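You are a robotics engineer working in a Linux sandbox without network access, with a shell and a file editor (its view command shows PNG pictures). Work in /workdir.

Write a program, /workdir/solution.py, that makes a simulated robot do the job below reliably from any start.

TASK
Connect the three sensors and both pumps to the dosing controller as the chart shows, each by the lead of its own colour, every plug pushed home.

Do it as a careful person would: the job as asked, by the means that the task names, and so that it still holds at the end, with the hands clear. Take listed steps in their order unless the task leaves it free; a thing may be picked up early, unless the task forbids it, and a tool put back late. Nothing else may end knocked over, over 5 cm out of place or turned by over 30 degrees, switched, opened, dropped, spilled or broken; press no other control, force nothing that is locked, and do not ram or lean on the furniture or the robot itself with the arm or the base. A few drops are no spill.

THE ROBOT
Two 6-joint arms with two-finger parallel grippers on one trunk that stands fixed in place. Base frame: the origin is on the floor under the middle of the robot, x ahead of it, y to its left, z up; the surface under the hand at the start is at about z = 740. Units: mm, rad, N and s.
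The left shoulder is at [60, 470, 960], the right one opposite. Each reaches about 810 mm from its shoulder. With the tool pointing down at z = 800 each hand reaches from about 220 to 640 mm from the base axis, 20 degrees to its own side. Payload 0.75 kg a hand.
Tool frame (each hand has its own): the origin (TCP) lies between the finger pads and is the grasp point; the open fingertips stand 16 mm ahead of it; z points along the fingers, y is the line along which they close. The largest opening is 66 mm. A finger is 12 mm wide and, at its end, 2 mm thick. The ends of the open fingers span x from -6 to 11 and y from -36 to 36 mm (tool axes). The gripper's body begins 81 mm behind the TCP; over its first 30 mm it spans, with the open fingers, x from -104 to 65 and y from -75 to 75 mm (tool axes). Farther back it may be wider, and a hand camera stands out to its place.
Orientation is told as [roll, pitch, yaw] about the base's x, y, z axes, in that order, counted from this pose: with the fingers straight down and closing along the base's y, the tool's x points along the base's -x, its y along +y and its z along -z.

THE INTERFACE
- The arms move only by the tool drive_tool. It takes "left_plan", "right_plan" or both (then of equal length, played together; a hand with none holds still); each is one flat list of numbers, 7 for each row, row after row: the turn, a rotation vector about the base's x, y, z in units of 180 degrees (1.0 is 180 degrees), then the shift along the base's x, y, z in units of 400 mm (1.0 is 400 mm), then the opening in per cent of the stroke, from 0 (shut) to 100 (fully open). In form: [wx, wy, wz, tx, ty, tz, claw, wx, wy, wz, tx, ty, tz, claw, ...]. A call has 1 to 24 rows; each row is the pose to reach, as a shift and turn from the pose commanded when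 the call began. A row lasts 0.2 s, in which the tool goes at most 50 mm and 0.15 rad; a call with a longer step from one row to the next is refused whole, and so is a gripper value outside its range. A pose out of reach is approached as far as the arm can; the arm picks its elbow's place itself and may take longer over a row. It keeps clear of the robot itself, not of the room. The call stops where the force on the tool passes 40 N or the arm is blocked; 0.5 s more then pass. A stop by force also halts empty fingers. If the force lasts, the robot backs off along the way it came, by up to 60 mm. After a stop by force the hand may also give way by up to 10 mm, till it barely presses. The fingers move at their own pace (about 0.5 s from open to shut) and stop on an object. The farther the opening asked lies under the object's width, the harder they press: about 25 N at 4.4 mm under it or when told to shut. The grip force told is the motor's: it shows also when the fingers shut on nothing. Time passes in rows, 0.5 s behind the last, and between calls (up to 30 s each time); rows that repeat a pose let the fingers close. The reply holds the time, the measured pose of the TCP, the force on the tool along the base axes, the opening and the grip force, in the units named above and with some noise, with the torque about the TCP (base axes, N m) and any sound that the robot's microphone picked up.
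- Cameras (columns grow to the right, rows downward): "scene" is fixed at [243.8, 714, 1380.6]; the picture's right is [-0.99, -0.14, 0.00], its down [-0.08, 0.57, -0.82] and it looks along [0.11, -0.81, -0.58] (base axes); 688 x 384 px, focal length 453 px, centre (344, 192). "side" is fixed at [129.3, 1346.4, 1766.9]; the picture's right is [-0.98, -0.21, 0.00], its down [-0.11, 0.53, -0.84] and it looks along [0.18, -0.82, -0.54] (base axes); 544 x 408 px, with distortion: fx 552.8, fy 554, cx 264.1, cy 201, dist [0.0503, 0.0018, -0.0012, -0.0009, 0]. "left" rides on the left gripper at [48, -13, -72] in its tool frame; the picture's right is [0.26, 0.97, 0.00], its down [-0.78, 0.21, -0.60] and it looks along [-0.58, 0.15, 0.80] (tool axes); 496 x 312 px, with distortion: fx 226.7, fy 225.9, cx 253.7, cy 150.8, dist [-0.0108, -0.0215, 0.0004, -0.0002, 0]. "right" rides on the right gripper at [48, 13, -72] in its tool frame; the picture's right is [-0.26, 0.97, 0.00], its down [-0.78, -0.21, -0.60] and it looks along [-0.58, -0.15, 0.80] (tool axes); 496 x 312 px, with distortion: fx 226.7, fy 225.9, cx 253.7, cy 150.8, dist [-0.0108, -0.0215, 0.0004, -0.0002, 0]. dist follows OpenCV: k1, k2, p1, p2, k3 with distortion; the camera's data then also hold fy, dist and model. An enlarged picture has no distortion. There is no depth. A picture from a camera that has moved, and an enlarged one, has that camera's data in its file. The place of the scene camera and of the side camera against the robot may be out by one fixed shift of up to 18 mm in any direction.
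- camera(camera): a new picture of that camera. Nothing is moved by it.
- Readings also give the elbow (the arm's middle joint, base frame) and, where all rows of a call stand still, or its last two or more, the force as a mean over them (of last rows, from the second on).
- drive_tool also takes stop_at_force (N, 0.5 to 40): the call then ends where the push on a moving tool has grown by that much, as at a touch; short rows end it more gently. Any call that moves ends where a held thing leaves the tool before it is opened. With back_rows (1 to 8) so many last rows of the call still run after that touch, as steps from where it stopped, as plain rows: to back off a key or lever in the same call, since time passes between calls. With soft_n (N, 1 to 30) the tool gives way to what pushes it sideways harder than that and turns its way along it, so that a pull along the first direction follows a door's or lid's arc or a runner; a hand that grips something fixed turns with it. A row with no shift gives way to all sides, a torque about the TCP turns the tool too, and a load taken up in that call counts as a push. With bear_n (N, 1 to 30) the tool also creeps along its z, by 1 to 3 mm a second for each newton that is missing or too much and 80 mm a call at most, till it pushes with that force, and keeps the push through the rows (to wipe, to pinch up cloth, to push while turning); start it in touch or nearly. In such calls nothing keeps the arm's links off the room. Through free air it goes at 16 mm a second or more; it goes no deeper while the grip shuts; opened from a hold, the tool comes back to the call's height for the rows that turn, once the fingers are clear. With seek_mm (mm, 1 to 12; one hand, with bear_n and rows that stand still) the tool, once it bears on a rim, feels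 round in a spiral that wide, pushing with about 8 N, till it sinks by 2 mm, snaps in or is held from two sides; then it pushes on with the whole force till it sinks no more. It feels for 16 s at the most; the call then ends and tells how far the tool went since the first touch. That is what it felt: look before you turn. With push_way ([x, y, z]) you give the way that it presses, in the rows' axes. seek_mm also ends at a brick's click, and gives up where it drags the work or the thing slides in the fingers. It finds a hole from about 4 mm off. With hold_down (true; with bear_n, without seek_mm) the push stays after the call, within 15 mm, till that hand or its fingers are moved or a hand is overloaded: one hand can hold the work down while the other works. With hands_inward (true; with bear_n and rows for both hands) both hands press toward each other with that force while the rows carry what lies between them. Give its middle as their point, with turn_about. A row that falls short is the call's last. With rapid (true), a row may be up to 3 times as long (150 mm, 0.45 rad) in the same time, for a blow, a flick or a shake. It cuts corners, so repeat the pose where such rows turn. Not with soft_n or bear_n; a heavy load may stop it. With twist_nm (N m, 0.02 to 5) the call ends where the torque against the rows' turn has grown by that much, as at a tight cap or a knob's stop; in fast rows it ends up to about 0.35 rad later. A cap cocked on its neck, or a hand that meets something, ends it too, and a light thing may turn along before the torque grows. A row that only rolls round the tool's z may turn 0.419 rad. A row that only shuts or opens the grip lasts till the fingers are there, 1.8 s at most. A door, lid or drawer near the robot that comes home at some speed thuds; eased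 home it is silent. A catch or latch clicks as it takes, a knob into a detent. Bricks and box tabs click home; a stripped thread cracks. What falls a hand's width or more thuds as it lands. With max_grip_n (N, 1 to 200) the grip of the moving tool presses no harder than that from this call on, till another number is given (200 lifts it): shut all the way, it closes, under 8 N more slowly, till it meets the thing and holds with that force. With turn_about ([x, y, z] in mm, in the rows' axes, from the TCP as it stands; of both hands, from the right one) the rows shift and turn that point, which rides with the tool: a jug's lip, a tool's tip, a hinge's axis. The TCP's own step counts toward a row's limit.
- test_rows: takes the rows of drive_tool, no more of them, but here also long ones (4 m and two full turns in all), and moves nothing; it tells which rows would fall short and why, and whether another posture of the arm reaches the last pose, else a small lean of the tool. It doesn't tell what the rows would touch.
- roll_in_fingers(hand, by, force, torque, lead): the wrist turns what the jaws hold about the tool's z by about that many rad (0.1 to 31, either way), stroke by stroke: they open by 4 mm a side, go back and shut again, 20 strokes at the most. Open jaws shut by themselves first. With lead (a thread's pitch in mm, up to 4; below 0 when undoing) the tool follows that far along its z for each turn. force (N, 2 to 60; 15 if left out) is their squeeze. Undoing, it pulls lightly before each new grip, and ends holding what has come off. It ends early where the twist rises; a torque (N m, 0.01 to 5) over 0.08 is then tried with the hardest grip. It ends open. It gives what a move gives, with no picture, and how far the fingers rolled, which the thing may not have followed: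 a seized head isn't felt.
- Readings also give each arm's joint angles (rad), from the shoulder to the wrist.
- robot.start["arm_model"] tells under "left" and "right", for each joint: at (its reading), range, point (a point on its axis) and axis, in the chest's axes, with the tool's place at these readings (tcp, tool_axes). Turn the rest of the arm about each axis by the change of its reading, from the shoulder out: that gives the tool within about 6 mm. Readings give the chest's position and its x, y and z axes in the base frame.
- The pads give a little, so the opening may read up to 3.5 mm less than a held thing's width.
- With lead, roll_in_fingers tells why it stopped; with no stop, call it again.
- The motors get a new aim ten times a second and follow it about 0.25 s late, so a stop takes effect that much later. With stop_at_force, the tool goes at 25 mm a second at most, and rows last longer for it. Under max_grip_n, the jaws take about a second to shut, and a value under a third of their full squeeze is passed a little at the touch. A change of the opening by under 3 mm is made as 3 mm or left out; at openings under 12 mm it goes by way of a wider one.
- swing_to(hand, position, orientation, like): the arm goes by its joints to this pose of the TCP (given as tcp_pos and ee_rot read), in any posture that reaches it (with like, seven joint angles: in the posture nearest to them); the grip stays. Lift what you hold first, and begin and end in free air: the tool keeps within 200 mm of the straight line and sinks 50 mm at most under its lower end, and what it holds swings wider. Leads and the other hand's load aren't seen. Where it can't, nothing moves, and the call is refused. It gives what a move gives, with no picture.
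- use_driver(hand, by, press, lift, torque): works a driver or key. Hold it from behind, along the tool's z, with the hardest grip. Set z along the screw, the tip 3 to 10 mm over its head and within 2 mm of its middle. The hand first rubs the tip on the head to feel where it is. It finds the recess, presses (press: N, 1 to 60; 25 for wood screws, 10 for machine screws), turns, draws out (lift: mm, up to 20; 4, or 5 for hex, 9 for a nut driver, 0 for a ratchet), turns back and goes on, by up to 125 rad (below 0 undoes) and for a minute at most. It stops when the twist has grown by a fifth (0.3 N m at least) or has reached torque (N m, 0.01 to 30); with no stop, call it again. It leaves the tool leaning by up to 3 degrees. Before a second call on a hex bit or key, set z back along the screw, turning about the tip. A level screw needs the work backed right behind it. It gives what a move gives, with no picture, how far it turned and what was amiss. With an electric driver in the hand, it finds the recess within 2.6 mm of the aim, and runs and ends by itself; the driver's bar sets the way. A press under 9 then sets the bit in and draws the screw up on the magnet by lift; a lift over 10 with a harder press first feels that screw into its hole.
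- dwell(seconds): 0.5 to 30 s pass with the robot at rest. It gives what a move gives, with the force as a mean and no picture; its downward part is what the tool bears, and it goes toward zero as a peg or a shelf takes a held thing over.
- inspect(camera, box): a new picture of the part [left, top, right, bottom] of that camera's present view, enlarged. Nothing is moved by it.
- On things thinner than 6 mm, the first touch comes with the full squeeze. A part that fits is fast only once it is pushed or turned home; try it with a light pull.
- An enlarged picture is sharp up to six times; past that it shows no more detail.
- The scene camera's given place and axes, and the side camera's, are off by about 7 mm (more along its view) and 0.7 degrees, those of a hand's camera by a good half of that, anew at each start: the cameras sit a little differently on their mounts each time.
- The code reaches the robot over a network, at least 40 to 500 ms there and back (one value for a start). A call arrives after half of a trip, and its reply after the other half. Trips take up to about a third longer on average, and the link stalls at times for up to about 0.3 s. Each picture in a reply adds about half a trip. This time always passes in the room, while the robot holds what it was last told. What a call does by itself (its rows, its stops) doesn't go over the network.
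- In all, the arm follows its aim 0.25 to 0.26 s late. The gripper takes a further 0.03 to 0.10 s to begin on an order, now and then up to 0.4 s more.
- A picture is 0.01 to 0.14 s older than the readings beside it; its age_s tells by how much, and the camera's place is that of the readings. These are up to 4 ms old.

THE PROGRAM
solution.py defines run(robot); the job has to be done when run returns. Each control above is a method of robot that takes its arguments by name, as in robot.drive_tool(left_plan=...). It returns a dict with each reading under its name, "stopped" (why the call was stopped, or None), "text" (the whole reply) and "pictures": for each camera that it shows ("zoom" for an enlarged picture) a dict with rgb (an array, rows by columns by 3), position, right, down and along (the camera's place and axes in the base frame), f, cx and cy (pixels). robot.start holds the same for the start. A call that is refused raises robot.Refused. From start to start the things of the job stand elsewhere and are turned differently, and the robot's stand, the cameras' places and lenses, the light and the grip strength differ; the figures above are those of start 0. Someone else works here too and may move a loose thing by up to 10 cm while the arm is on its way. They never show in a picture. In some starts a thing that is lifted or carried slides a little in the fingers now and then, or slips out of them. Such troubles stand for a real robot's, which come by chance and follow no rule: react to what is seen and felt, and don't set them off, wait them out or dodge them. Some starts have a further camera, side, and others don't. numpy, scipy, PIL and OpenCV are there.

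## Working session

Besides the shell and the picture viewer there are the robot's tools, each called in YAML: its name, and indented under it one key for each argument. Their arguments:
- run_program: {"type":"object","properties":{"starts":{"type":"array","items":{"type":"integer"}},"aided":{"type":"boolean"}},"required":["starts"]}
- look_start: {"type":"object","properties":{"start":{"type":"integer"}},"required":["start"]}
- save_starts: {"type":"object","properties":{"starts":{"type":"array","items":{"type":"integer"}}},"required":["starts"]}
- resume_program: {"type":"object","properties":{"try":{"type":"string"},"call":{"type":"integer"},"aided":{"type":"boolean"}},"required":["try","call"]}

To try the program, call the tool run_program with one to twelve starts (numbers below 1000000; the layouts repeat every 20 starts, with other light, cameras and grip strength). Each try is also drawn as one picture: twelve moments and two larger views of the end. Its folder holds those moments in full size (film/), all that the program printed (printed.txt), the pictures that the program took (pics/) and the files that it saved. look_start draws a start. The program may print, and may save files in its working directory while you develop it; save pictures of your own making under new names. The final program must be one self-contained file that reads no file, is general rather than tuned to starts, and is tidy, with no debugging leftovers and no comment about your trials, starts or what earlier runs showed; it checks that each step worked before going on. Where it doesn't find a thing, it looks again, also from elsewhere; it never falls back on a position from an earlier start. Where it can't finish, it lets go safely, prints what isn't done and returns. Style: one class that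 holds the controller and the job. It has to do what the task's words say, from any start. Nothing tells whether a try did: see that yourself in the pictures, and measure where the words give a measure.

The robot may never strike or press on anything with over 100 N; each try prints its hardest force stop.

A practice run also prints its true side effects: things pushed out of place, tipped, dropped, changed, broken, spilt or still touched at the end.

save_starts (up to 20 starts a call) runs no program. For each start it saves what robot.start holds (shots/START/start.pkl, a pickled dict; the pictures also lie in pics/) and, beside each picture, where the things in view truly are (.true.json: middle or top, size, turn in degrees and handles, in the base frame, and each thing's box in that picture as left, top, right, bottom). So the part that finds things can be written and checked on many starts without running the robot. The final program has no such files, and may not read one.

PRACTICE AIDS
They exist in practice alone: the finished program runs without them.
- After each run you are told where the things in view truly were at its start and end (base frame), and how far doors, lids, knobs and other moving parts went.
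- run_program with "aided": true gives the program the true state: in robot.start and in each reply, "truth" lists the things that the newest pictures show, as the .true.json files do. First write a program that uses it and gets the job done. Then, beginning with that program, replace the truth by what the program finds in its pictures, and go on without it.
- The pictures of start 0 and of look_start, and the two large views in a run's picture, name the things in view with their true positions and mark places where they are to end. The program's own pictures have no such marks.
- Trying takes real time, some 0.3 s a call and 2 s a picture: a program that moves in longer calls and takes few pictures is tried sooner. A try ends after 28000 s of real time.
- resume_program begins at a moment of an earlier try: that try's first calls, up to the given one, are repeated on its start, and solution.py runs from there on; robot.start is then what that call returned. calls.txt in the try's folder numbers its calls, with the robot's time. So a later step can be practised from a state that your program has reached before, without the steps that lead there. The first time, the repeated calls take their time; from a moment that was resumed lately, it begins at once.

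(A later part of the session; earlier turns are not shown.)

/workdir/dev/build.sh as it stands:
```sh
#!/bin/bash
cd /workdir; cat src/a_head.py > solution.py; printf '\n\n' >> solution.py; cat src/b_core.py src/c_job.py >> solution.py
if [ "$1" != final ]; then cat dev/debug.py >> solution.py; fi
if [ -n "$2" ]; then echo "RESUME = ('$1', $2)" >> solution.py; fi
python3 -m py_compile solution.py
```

```bash
cd /workdir; sed -n 150,204p runs/044_start148/dbg.txt | cut -c1-210; python3 dev/pstat.py 044; python3 dev/pstat.py 040;  python3 dev/pstat.py 038
```

```text
    move left c136 t180.0 to [491.5 202.3 803.9] err [ 0.1 -0.  -1. ] [ 0.3 -0.4 -0.4] F [-11.4, 8.2, 2.2] 
  rings v36 {'grd': 19} local [ 0.3 -0.5 -0.5] [-0.  -0.  -0.1] row [531.3  14.1   0.2] 0.3
  held v36 q0.65 n31 change [ 2.4  0.6 -2.4] [-2.4 -5.5 -1.2]
    move left c138 t181.4 to [481.9 201.2 807.2] err [-0.6 -0.4  0.2] [-0.   0.1 -0.3] F [-11.8, 9.2, 1.5] 
    move left c139 t182.4 to [490.9 201.3 807.2] err [-0.3 -0.5  0.2] [-0.  -0.1  0.2] F [-13.5, 8.3, 2.1] 
  rings v37 {'grd': 20} local [ 0.3 -0.3 -0.5] [-0. -0. -0.] row [531.3  14.1   0.2] 0.3
  held v37 q0.64 n31 change [ 0.7  0.4 -1.2] [ 0.4 -4.1 -0.6]
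    move left c141 t183.9 to [497.3 200.9 808.5] err [-0.3  0.6 -0.1] [ 0.1  0.3 -0. ] F [-14.3, 8.8, 1.6] 
  push from [-3.   0.6  0. ] aim [0.  0.3]
   press c142 f0 want [3.5 0.  0.3] tip [4.4 0.  0.4] F [-13.5, 8.2, 2.3]
   press c143 f6g want [7.4 0.  0.3] tip [ 6.4  0.  -0.1] F [-20.2, 9.7, 4.3]
   press c144 f6g want [9.4 0.  0.2] tip [ 7.6 -0.1 -0.2] F [-25.3, 12.0, 4.9]
   press c145 f6g want [10.6 -0.   0.1] tip [ 7.8 -0.2 -0.3] F [-27.7, 12.9, 5.7]
   press c146 f10g want [10.8 -0.1  0.1] tip [ 8.1 -0.4 -0.6] F [-24.4, 8.9, 6.9]
 ROCK c146
    move left c147 t191.3 to [509.5 200.6 809.3] err [ 0.1 -0.2 -0.2] [-0.1  0.1  0.3] F [-17.2, 11.7, 3.0] 
    move left c148 t192.6 to [506.5 200.5 805.8] err [-1.5 -0.2 -3.9] [-0.4  0.2  0.6] F [15.8, -9.1, -4.6] 
    move left c149 t193.6 to [507.9 200.6 807.6] err [-2.1  0.3 -1.2] [ 0.3  0.3 -0.9] F [-17.9, 10.5, 0.8] 
   press c150 f14g want [11.1 -0.2 -0. ] tip [10.3 -0.3 -1.9] F [-28.0, 10.4, 1.6]
  !! c151 t197.4 ['stopped in row 4 (left hand): the force on the tool passed its limit at 40 N (the readings are from after the stop); the commanded pose is now the measured one']
   press c151 f21g want [11.8 -0.3 -1.4] tip [10.2 -0.3 -2.1] F [2.2, -2.7, 4.3]
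  !! c152 t200.5 ['stopped in row 12 (left hand): the force on the tool passed its limit at 40 N (the readings are from after the stop); the commanded pose is now the measured one']
   press c152 f25g want [11.7 -0.2 -1.6] tip [11.1 -0.2 -2.6] F [3.5, -1.9, 2.6]
  PUSH False
    move left c154 t203.5 to [489.8 200.8 805.6] err [-2.3  0.8 -4.6] [0.4 0.7 0. ] F [14.8, -9.0, -4.3] 
 SHED c154
    move left c155 t204.9 to [454.8 200.6 828.2] err [ 0.8 -0.8  3. ] [ 0.1 -0.2  0.4] F [13.3, -10.7, -4.1] 
    move left c156 t207.8 to [348.5 199.9 878.9] err [ 3.2 -0.2 -1.1] [-0.9 -0.9  0.1] F [-14.9, 8.5, 1.6] 
    move left c157 t210.6 to [457.8 200.6 838.2] err [-4.7 -0.7 -2.2] [0.1 0.7 0.4] F [13.6, -10.9, -3.1] 
  rings v38 {'grd': 25} local [-0.1 -0.1 -0.3] [-0.  0. -0.] row [531.4  14.    0.2] 0.28
    move left c159 t212.4 to [474.3 200.3 810.8] err [3.  0.9 0.1] [-0.  -0.2 -0.4] F [-12.5, 8.0, 3.6] 
    move left c160 t213.4 to [483.3 200.4 808.1] err [-0.7  0.  -0.5] [0.2 0.  0. ] F [-13.5, 8.6, 1.6] 
    move left c161 t214.4 to [492.3 200.4 808.1] err [0.3 0.1 0.4] [-0.  0.  0.] F [-13.4, 8.3, 1.7] 
  rings v39 {'grd': 21} local [ 0.1 -0.4 -0.5] [-0. -0. -0.] row [531.4  14.    0.2] 0.28
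  held v39 q0.68 n1 change [-1.1  0.3  0.8] [ 4.9 -2.   2.3]
    move left c163 t215.7 to [499.4 202.5 808. ] err [-0.4  0.3  0.1] [-0.1  0.2 -0.1] F [-9.9, 5.7, 1.8] 
  push from [-3.   0.2  0.3] aim [0.  0.3]
   press c164 f0 want [3.5 0.  0.3] tip [ 3.1  0.5 -0.3] F [-14.6, 8.3, 0.9]
   press c165 f6g want [6.1 0.2 0.1] tip [ 5.6  0.7 -1.3] F [-20.8, 9.1, 0.7]
   press c166 f6g want [ 8.6  0.3 -0.3] tip [ 7.4  0.6 -1.3] F [-24.5, 10.5, 3.3]
   press c167 f6g want [10.4  0.2 -0.3] tip [ 7.5  0.7 -1.3] F [-25.7, 11.6, 4.2]
   press c168 f10g want [10.5  0.3 -0.3] tip [ 9.4  0.7 -1.5] F [-25.9, 10.4, 3.1]
   press c169 f17g want [10.9  0.6 -1.1] tip [ 9.9  0.6 -1.6] F [-19.5, 3.5, 8.3]
 ROCK c169
    move left c170 t224.7 to [513.3 203.1 807.5] err [-0.8  0.2 -0.8] [-0.  -0.2 -0.2] F [-13.9, 7.8, 0.0] 
    move left c171 t225.9 to [510.5 203.1 804.5] err [-0.8 -0.1 -2.9] [0.1 0.3 0.2] F [15.3, -10.7, -5.5] 
    move left c172 t226.9 to [511.8 203.1 806.1] err [-0.8  0.4  0.5] [0.2 0.1 0.1] F [-18.0, 8.8, 0.4] 
  !! c173 t229.7 ['stopped in row 11 (left hand): the force on the tool passed its limit at 40 N (the readings are from after the stop); the commanded pose is now the measured one']
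   press c173 f21g want [11.4  0.5 -1.2] tip [ 9.7  0.7 -1.6] F [2.4, -1.5, 4.3]
   press c174 f25g want [11.2  0.6 -1.2] tip [11.5  0.4 -1.7] F [-27.0, 6.9, 8.9]
  !! c175 t233.8 ['stopped in row 2 (left hand): the force on the tool passed its limit at 40 N (the readings are from after the stop); the commanded pose is now the measured one']
   press c175 f25g want [13.   0.3 -1.3] tip [11.5  0.4 -1.9] F [2.6, -2.9, 3.3]
  PUSH False
    move left c177 t236.6 to [491.9 203.  805.9] err [-0.4  0.6 -4.1] [0.6 0.5 0. ] F [14.9, -8.8, -4.6] 
    move left c178 t237.7 to [484.9 203.2 808.7] err [-0.4 -0.8  1.1] [-0.5 -0.1 -0. ] F [14.1, -8.2, -5.4] 
bld 12 f 16.3 21.0 F 25.1 31.3 before 11.3 end 15.1 0.7 y -0.0 0.3 z -0.8 0.5 stops 0.0 n 5.8
yed 12 f 17.7 21.0 F 25.6 32.5 before 11.6 end 15.5 0.4 y 0.0 0.4 z -0.9 0.5 stops 0.0 n 5.8
grd 12 f 17.7 25.0 F 24.0 29.9 before 11.6 end 15.2 0.7 y -0.3 0.4 z -0.7 0.5 stops 0.0 n 5.9
blc 12 f 20.7 25.0 F 25.0 29.6 before 11.1 end 15.3 0.3 y -0.2 0.5 z -0.9 0.5 stops 0.0 n 6.8
yec 12 f 20.3 21.0 F 23.6 30.9 before 11.5 end 15.8 0.3 y -0.0 0.3 z -1.1 0.5 stops 2.0 n 6.8
grc 12 f 19.0 25.0 F 25.0 31.0 before 11.4 end 15.6 0.6 y -0.3 0.4 z -0.8 0.7 stops 1.0 n 6.1
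puc 12 f 20.0 21.0 F 23.4 31.2 before 7.2 end 11.4 0.6 y 0.2 0.4 z -0.5 0.6 stops 1.0 n 5.0
rec 12 f 17.3 21.0 F 22.6 29.8 before 7.9 end 11.3 0.7 y 0.3 0.5 z -0.4 0.5 stops 2.0 n 5.1
pud 12 f 17.3 21.0 F 24.0 29.0 before 7.4 end 11.0 0.3 y 0.3 0.5 z -0.5 0.3 stops 0.0 n 4.7
red 12 f 16.0 21.0 F 22.4 27.3 before 7.2 end 10.7 0.8 y 0.4 0.6 z -0.4 0.7 stops 0.0 n 4.2
('bl', 'ye', 'gr') z corr f -0.09 corr F -0.06
('bl', 'ye', 'gr') |y| corr f 0.07 corr F 0.19
('bl', 'ye', 'gr') end corr f 0.28 corr F 0.14
('bl', 'ye', 'gr') Fz corr f -0.23 corr F 0.25
('bl', 'ye', 'gr') |roll| corr f 0.11 corr F -0.06
('pu', 're') z corr f 0.08 corr F 0.27
('pu', 're') |y| corr f -0.11 corr F 0.45
('pu', 're') end corr f -0.02 corr F 0.26
('pu', 're') Fz corr f 0.21 corr F 0.33
('pu', 're') |roll| corr f 0.05 corr F -0.01
044_start136 blc21 bld21 grc21 grd17 puc21 pud21 rec13 red17 yec21 yed17
044_start137 blc21 bld17 grc21 grd13 puc21 pud17 rec21 red17 yec21 yed17
044_start138 blc21 bld21 grc17 grd17 puc21 pud17 rec17 red17 yec21 yed17
044_start139 blc21 bld17 grc17 grd21 puc13 pud17 rec17 red21 yec21 yed21
044_start140 blc21 bld17 grc13 grd13 puc21 pud17 rec13 red13 yec17 yed17
044_start141 blc21 bld13 grc17 grd17 puc17 pud17 rec17 red17 yec21 yed17
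044_start142 blc21 bld17 grc17 grd13 puc21 pud13 rec17 red13 yec17 yed13
044_start143 blc25 bld17 grc21 grd17 puc21 pud17 rec21 red13 yec21 yed21
044_start147 blc13 bld17 grc21 grd17 puc21 pud17 rec13 red13 yec21 yed21
044_start148 blc21 bld13 grc25 grd25 puc21 pud17 rec21 red21 yec21 yed21
044_start151 blc21 bld13 grc21 grd21 puc21 pud21 rec21 red17 yec21 yed13
044_start154 blc21 bld13 grc17 grd21 puc21 pud17 rec17 red13 yec21 yed17
bld 12 f 16.0 17.0 F 25.5 29.6 before 11.3 end 15.2 0.7 y 0.1 0.2 z -0.7 0.5 stops 0.0 n 5.2
yed 12 f 16.3 21.0 F 24.6 36.2 before 11.9 end 15.4 0.7 y 0.1 0.4 z -0.9 0.4 stops 0.0 n 5.6
grd 12 f 19.0 25.0 F 21.0 30.3 before 11.6 end 15.4 0.5 y -0.1 0.4 z -0.9 0.4 stops 1.0 n 6.0
blc 12 f 21.0 29.0 F 22.2 32.8 before 11.9 end 15.4 0.6 y -0.0 0.3 z -0.9 0.4 stops 2.0 n 7.1
yec 12 f 20.0 25.0 F 21.3 30.4 before 12.0 end 15.6 0.7 y -0.1 0.4 z -1.1 0.5 stops 1.0 n 6.5
grc 12 f 19.3 21.0 F 23.7 30.8 before 12.1 end 15.4 0.6 y -0.2 0.5 z -0.7 0.6 stops 0.0 n 6.8
puc 12 f 18.7 25.0 F 23.8 29.5 before 7.5 end 11.1 0.5 y 0.2 0.5 z -0.6 0.3 stops 0.0 n 5.3
rec 12 f 18.0 21.0 F 25.4 29.9 before 7.2 end 11.0 0.6 y 0.3 0.4 z -0.6 0.4 stops 0.0 n 4.9
pud 12 f 16.7 21.0 F 25.8 29.3 before 6.8 end 10.9 0.5 y 0.3 0.5 z -0.4 0.5 stops 0.0 n 4.4
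red 12 f 15.1 21.0 F 21.6 29.0 before 7.2 end 10.7 0.8 y 0.1 0.3 z -0.7 0.3 stops 0.0 n 4.2
('bl', 'ye', 'gr') z corr f 0.08 corr F -0.03
('bl', 'ye', 'gr') |y| corr f 0.25 corr F 0.01
('bl', 'ye', 'gr') end corr f 0.13 corr F -0.08
('bl', 'ye', 'gr') Fz corr f -0.13 corr F 0.43
('bl', 'ye', 'gr') |roll| corr f 0.1 corr F -0.02
('pu', 're') z corr f 0.04 corr F 0.26
('pu', 're') |y| corr f 0.3 corr F 0.24
('pu', 're') end corr f 0.08 corr F 0.39
('pu', 're') Fz corr f -0.21 corr F 0.14
('pu', 're') |roll| corr f 0.12 corr F -0.05
040_start124 blc25 bld17 grc21 grd17 puc25 pud17 rec21 red17 yec17 yed13
040_start125 blc21 bld17 grc21 grd13 puc17 pud21 rec17 red21 yec21 yed17
040_start126 blc21 bld17 grc17 grd17 puc21 pud17 rec17 red17 yec21 yed13
040_start127 blc13 bld13 grc21 grd21 puc21 pud13 rec21 red17 yec17 yed17
040_start128 blc25 bld13 grc17 grd25 puc13 pud17 rec21 red14 yec25 yed17
040_start129 blc17 bld13 grc13 grd17 puc21 pud21 rec13 red13 yec21 yed21
040_start130 blc21 bld17 grc21 grd21 puc21 pud17 rec17 red13 yec21 yed17
040_start131 blc21 bld17 grc21 grd17 puc21 pud13 rec17 red13 yec21 yed13
040_start132 blc25 bld17 grc21 grd21 puc13 pud17 rec17 red13 yec25 yed17
040_start133 blc21 bld17 grc21 grd25 puc17 pud17 rec13 red13 yec17 yed17
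040_start134 blc13 bld17 grc21 grd21 puc13 pud17 rec21 red13 yec21 yed17
040_start135 blc29 bld17 grc17 grd13 puc21 pud13 rec21 red17 yec13 yed17
bld 12 f 16.7 21.0 F 23.7 30.8 before 11.6 end 15.4 0.7 y 0.2 0.3 z -0.8 0.4 stops 0.0 n 5.4
yed 12 f 17.3 21.0 F 23.4 27.9 before 11.7 end 15.5 0.5 y 0.1 0.4 z -0.9 0.5 stops 0.0 n 5.8
grd 12 f 18.3 29.0 F 25.2 32.0 before 12.1 end 15.5 0.7 y 0.1 0.3 z -0.7 0.8 stops 0.0 n 6.8
blc 12 f 21.7 25.0 F 22.8 34.2 before 11.1 end 15.2 0.5 y -0.0 0.5 z -0.9 0.7 stops 0.0 n 7.2
yec 12 f 20.3 25.0 F 25.5 30.3 before 11.4 end 15.5 0.4 y -0.1 0.4 z -1.1 0.6 stops 0.0 n 6.6
grc 12 f 20.0 25.0 F 24.4 34.2 before 11.6 end 15.1 0.3 y -0.4 0.4 z -1.0 0.7 stops 0.0 n 7.2
puc 12 f 18.0 25.0 F 25.3 31.8 before 7.4 end 11.1 0.6 y 0.1 0.4 z -0.5 0.4 stops 1.0 n 4.7
rec 12 f 18.0 25.0 F 23.3 30.1 before 7.6 end 11.5 0.5 y 0.1 0.4 z -0.6 0.4 stops 1.0 n 4.9
pud 12 f 18.0 21.0 F 23.4 26.4 before 6.8 end 11.3 0.4 y 0.2 0.3 z -0.5 0.5 stops 0.0 n 4.5
red 12 f 17.0 21.0 F 23.7 27.5 before 7.8 end 11.0 0.8 y 0.4 0.5 z -0.6 0.7 stops 0.0 n 4.8
('bl', 'ye', 'gr') z corr f -0.23 corr F -0.01
('bl', 'ye', 'gr') |y| corr f -0.0 corr F -0.08
('bl', 'ye', 'gr') end corr f -0.03 corr F 0.24
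('bl', 'ye', 'gr') Fz corr f -0.06 corr F -0.06
('bl', 'ye', 'gr') |roll| corr f 0.1 corr F -0.14
('pu', 're') z corr f 0.39 corr F -0.0
('pu', 're') |y| corr f 0.15 corr F 0.11
('pu', 're') end corr f -0.3 corr F -0.11
('pu', 're') Fz corr f -0.03 corr F 0.26
('pu', 're') |roll| corr f -0.11 corr F 0.46
038_start112 blc21 bld13 grc21 grd17 puc17 pud17 rec21 red13 yec21 yed13
038_start113 blc25 bld21 grc21 grd13 puc13 pud17 rec17 red21 yec21 yed21
038_start114 blc21 bld13 grc21 grd29 puc17 pud21 rec17 red17 yec17 yed21
038_start115 blc21 bld21 grc21 grd21 puc17 pud17 rec17 red21 yec25 yed21
038_start116 blc21 bld17 grc25 grd17 puc25 pud17 rec21 red17 yec21 yed17
038_start117 blc21 bld21 grc21 grd13 puc17 pud17 rec21 red21 yec21 yed17
038_start118 blc25 bld17 grc13 grd21 puc13 pud17 rec17 red13 yec21 yed13
038_start119 blc25 bld21 grc25 grd17 puc17 pud17 rec17 red21 yec21 yed17
038_start120 blc25 bld17 grc17 grd21 puc25 pud17 rec17 red13 yec21 yed17
038_start121 blc21 bld13 grc17 grd17 puc13 pud21 rec13 red13 yec17 yed13
038_start122 blc13 bld13 grc17 grd17 puc21 pud21 rec25 red17 yec17 yed17
038_start123 blc21 bld13 grc21 grd17 puc21 pud17 rec13 red17 yec21 yed21
```

```bash
cd /workdir; dev/build.sh final; awk 'length>110{print FILENAME":"FNR": "length}' src/*.py | wc -l; awk 'length>120{print FILENAME":"FNR": "length}' src/*.py; python3 -m pyflakes solution.py 2>&1 | head; python3 - <<'E'
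import ast,re,collections
src=open('/workdir/solution.py').read()
t=ast.parse(src)
names=[]
for n in ast.walk(t):
    if isinstance(n,ast.FunctionDef): names.append(n.name)
for n in t.body:
    if isinstance(n,ast.Assign):
        for x in ast.walk(n.targets[0]):
            if isinstance(x,ast.Name): names.append(x.id)
for nm in names:
    c=len(re.findall(r'\b'+nm+r'\b',src))
    if c<2: print('unused',nm)
attrs=collections.Counter(re.findall(r'self\.(\w+)',src))
print([a for a,c in attrs.items() if c<2 and a not in names])
# unused locals / args
for f in ast.walk(t):
    if isinstance(f,ast.FunctionDef):
        st={x.id for x in ast.walk(f) if isinstance(x,ast.Name) and isinstance(x.ctx,ast.Store)}|{a.arg for a in f.args.args}
        ld={x.id for x in ast.walk(f) if isinstance(x,ast.Name) and isinstance(x.ctx,ast.Load)}
        u=st-ld-{'_'}
        if u: print(f.name,u)
E
for r in 037 038 040 044; do echo $r $(cat runs/${r}_start*/dbg.txt | grep -c "passed its limit") $(cat runs/${r}_start*/dbg.txt | grep -c "PUSH False") ; done; ls runs/044_start136 runs/044_start136/film
```

```text
43
src/a_head.py:459: 127
src/c_job.py:16: 125
src/c_job.py:335: 122
python3.13: No module named pyflakes
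unused __init__
['ROW_SPREAD', 'VIEW_SPREAD', 'STIFFNESS']
load {'self'}
joint_errors {'self'}
true_mount {'self'}
command_for {'self'}
outline {'self'}
aimed {'self'}
seated {'self'}
037 13 6
038 4 1
040 16 3
044 13 4
runs/044_start136:
calls.txt
dbg.txt
film
film.png
log.pkl
pics
printed.txt
solution.py
states.pkl

runs/044_start136/film:
00_0s.png
01_26s.png
02_62s.png
03_85s.png
04_109s.png
05_136s.png
06_193s.png
07_243s.png
08_301s.png
09_373s.png
10_512s.png
11_594s.png
```

View /workdir/start0/pics/000_scene.png

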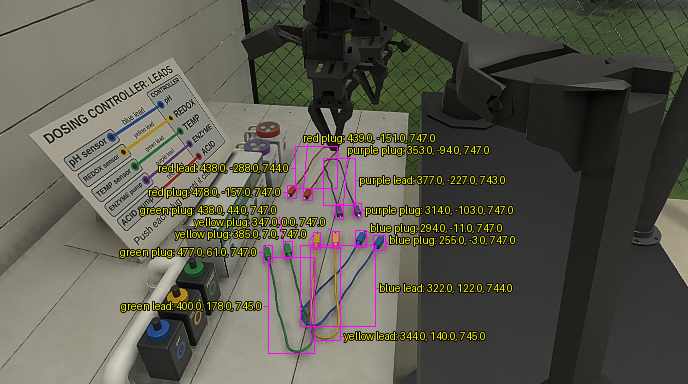

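```bash
cd /workdir; cp -r src src_v7; cat dev/sub.py; sed -n 1,60p dev/debug.py | cut -c1-160; awk 'length>112{print FILENAME":"FNR": "$0}' src/*.py
```

```text
def sub(f, pairs):
    s=open(f).read()
    for a,b in pairs:
        assert s.count(a)==1,(s.count(a),a)
        s=s.replace(a,b)
    open(f,'w').write(s)


# ================================================================ development hooks
import pickle, time, copy, traceback, os
np.set_printoptions(suppress=True, precision=1, linewidth=200)
LOG = []; DRIVES = []; STATES = {}; _T0 = time.time(); _OUT = open("dbg.txt", "w")
def dbg(*a):
    print(*a, file=_OUT, flush=True)
def _wrap(name, after=None, before=None):
    if not hasattr(Wiring, name): return
    old = getattr(Wiring, name)
    def new(self, *a, **k):
        if before: before(self, *a, **k)
        try: r = old(self, *a, **k)
        except RuntimeError as e:
            if not hasattr(e, "told"): e.told = 1; dbg(f"XX c{self.robot._n} t{self.reply['t']} {name}: {e}")
            raise
        if after: after(self, r, *a, **k)
        return r
    new.__name__ = name; setattr(Wiring, name, new)
def _look(self, view, arm, box=None):
    view.n = len(LOG); view.t = self.reply.get("t"); view.call = self.robot._n; view.truth = self.reply.get("truth")
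    view.unknowns = self.unknowns.copy(); view.held = arm.held; view.kind = traceback.extract_stack()[-3].name
    if view.kind == "look_at": view.kind = traceback.extract_stack()[-4].name
    LOG.append(view)
_wrap("look", _look)
def _key(k): return k[0][:2] + k[1][0]
def _rings(self, seen, view, **k):
    d = change_between(self.true_tool(view.arm, view.joints), view.tool); view.seen = seen; view.unknowns = self.unknowns.copy()
    dbg(f"  rings v{view.n}", {_key(k): v for k, v in seen.items()}, "local", d[:3], d[3:] / DEG, "row", self.unknowns[36:39], round(self.unknowns[39] / DEG, 2)
_wrap("sight_rings", _rings)
def _move(self, r, arm, tool, *a, **k):
    d = change_between(tool, self.true_tool(arm))
    dbg(f"    move {arm.name} c{self.robot._n} t{self.reply['t']} to", tool[:3, 3], "err", d[:3], d[3:] / DEG, "F", self.reply[arm.name + "_ft_force"], "via" * 
_wrap("move", _move)
def _drive(self, r, arm, path, **k):
    DRIVES.append(dict(call=self.robot._n, arm=arm.name, joints=arm.joints.copy(), command=arm.command.copy(), lag=arm.lag.copy(), options=k, reply={a: b for a,
    extra = [l for l in self.reply["text"].split("\n") if not l.startswith(("t:", "left", "right", "chest", "stops so far", "hardest"))]
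    if extra: dbg(f"  !! c{self.robot._n} t{self.reply['t']}", extra)
_wrap("drive", _drive)
def _plug(p): return f"{p.colour[:2]}({p.pose[0,3]:.0f},{p.pose[1,3]:.0f},{p.pose[2,3]:.0f} h{heading(p.pose)/DEG:.0f} q{p.quality:.2f} c{p.crowding:.1f}{'C' * 
_wrap("note_plugs", lambda s, r, v: dbg(f"  table v{v.n}", *map(_plug, s.loose)))
_wrap("calibrate_mount", lambda s, r, arm, v: dbg("mount", arm.name, r, s.unknowns[arm.slots][12:15]))
_wrap("calibrate", lambda s, r, arm: dbg("calibrated", arm.name, s.unknowns[arm.slots][:12] / DEG, s.unknowns[arm.slots][12:15]))
_wrap("choose", lambda s, p: dbg(f"PLAN c{s.robot._n} t{s.reply['t']}", _key(p.key), p.arm and p.arm.name, _plug(p.plug), p.arm and f"lean {p.lean} tilt {p.tilt
_wrap("close_look", lambda s, r, p: (setattr(LOG[-1], "plug", p.plug.pose), dbg(f"  close v{LOG[-1].n}", _plug(p.plug), p.plug.shift, p.plug.opening)))
_wrap("set_opening", lambda s, w, arm, o, *a: dbg(f"  jaws {o} -> {w}", s.reply[arm.name + "_grasp_force"]))
_caught = other_lead_caught
def other_lead_caught(view, *a):
    r = _caught(view, *a)
    if r: dbg(f" CAUGHT v{view.n}")
    return r
_cord_shift = cord_shift
def cord_shift(far, near, *a):
    r = _cord_shift(far, near, *a); dbg(f"  cord shift v{near.n}", r); return r
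_FIT = []; _fit_plug = fit_plug
def fit_plug(*a, **k):
    r = _fit_plug(*a, **k); _FIT.append(r); return r
def _held(s, r, arm, colour, v):
    d = inverse(v.held) @ arm.held; v.plug = v.tool @ arm.held; v.colour = colour
src/a_head.py:180:     fingers = [(x, side * (opening / 2 + np.interp(z, (-81, -45, 15), (34, 26, 2))), z, np.interp(z, (-45, 0), (3, 0)))
src/a_head.py:323:     along = project(view, carried(socket, spokes * RING_RADIUS + 0.1 * np.cross(X, spokes))) - project(view, points)
src/a_head.py:381:     shares = ((window - window[:, -1:]) * axis[:, None]).sum(2) / np.maximum((contrast * axis).sum(1), 1e-6)[:, None]
src/a_head.py:399:     found = offsets[peak + 2] + np.clip((after - before) / np.maximum(4 * top - 2 * (before + after), 1e-6), -1, 1) / 2
src/a_head.py:459:             fits += [fitted(pose(flat[:3, 3] + sight * (place[2] + 14 * pitch - flat[2, 3]), roll, pitch, heading(flat)), 0.25)
src/a_head.py:479:     for _, plug, quality in sorted((plug_near(view, colour, mask, place) for place in tried), key=lambda fit: -fit[0]):
src/a_head.py:487:     other = (np.ptp(view.image, axis=2) > np.maximum(0.25 * view.image.max(2), 0.1)) & ~tint(view.image, colour)[1]
src/a_head.py:501:     return lying_plugs(view, colour, wanted) or [plug for plug in lying_plugs(uncovered(view, colour), colour, wanted)
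src/a_head.py:510:         guess = pose(place + sight * (TABLE + 22 * np.sin(pitch) - place[2]), roll, pitch, heading(plug.pose) + turn)
src/b_core.py:37:                      at=np.array(model["at"])[JOINTS], middle=(highest + lowest) / 2, travel=(highest - lowest) / 2,
src/b_core.py:251:             if np.linalg.norm(steps[:, 3:], axis=1).max() < 0.13 and np.linalg.norm(steps[:, :3], axis=1).max() < 48:
src/b_core.py:260:             arm.lag_covariance[joint] += np.diag([(0.001 + 0.015 * distance) ** 2, (0.0003 + 0.002 * distance) ** 2])
src/c_job.py:16:             via = [self.stepped_back(arm, end, min(start[2, 3], tool[2, 3]) + lift) for end in (start, tool)] if lift else []
src/c_job.py:60:         gaps += [np.linalg.norm([np.minimum(x + 45, 0), y - SOCKETS[key], z], axis=0) - 9 for key in self.plugged]
src/c_job.py:92:             home, before = (self.seated(socket, key[0], roll, depth) @ inverse(held) for depth in (PIN[key[0]], -30))
src/c_job.py:102:             choices.append((cost + self.strain(arm, tool, hand_points(arm.opening)) + (not arm.working), arm, tool))
src/c_job.py:122:             self.travel(arm, self.aimed(arm, (x, y * arm.side, TABLE + SOCKET_HEIGHT), 320, 0, 30, yaw * arm.side))
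src/c_job.py:127:         for y, distance, lean, tilt, yaw in ((70, 230, 0, 32, -25), (240, 200, 15, 30, 15), (120, 190, -20, 22, -5),
src/c_job.py:128:                                              (40, 200, 10, 35, -45), (250, 250, 0, 25, -15), (180, 260, 0, 35, 0)):
src/c_job.py:176:         arm = self.go_to_see(place, distance, [((turn / 90) ** 2 + (tilt + 10) / 30, arm, tilt, yaw / DEG + turn)
src/c_job.py:194:             self.overlook(np.array([max(x, STAND_FRONT + 50), y, TABLE]), (yaw + 55 * side * self.vain_searches) * DEG,
src/c_job.py:217:                               + ((lean - roll / 2) / 12) ** 2, lean) for lean in (0, 8, -8, 16, -16, 24, -24, 32, -32))
src/c_job.py:247:             self.overlook(plug.pose[:3, 3], heading(plug.pose), 220, [plan.arm] if plan.arm else self.arms.values())
src/c_job.py:284:         """Grips a plug and lifts it; if picky, it lets go again, and gives False, where it catches another lead."""
src/c_job.py:330:         plug, quality = fit_plug(view, colour, guess, (3, 1.2, 3, 0.03 + askew(self.width(arm)) / 3, 0.12, 0.03))
src/c_job.py:335:             other, agreement = fit_plug(view, colour, guess @ pose((x, 0, z), pitch=pitch), (3, 1.2, 3, 0.15, 0.12, 0.03))
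src/c_job.py:392:             if drawn < 90 and all(np.linalg.norm(goal[:3, 3] - anchor) < CORD_LENGTH - length for anchor in anchors):
src/c_job.py:395:                 choices.append((self.strain(arm, raised(goal, 8), points) * 3 + np.linalg.norm(shift) / 7 - gain, goal))
src/c_job.py:412:         return carried(inverse(target.socket) @ self.true_tool(arm) @ arm.held, X * (HALF_LENGTH + PIN[target.colour]))
src/c_job.py:586:                                   for arm in self.arms.values() for tilt in (22, 32, 12) for aside in (0, 20, -20)])
src/c_job.py:594:         grips = [(arm, inverse(grip_on_plug(0, tilt, 0))) for arm in self.arms.values() for tilt in (22, 12, 32)]
src/c_job.py:657:             cost = self.strain(arm, place @ inverse(arm.held), points) + self.strain(taker, place @ grip, points)
src/c_job.py:745:             while len(self.plugged) < len(SOCKETS) and steps < 45 and self.vain_searches <= turn and self.jolts < 15:
src/c_job.py:759:             print(f"not done: the {colour} lead is not home in the {DEVICE[colour] if end == 'device' else end}")
```

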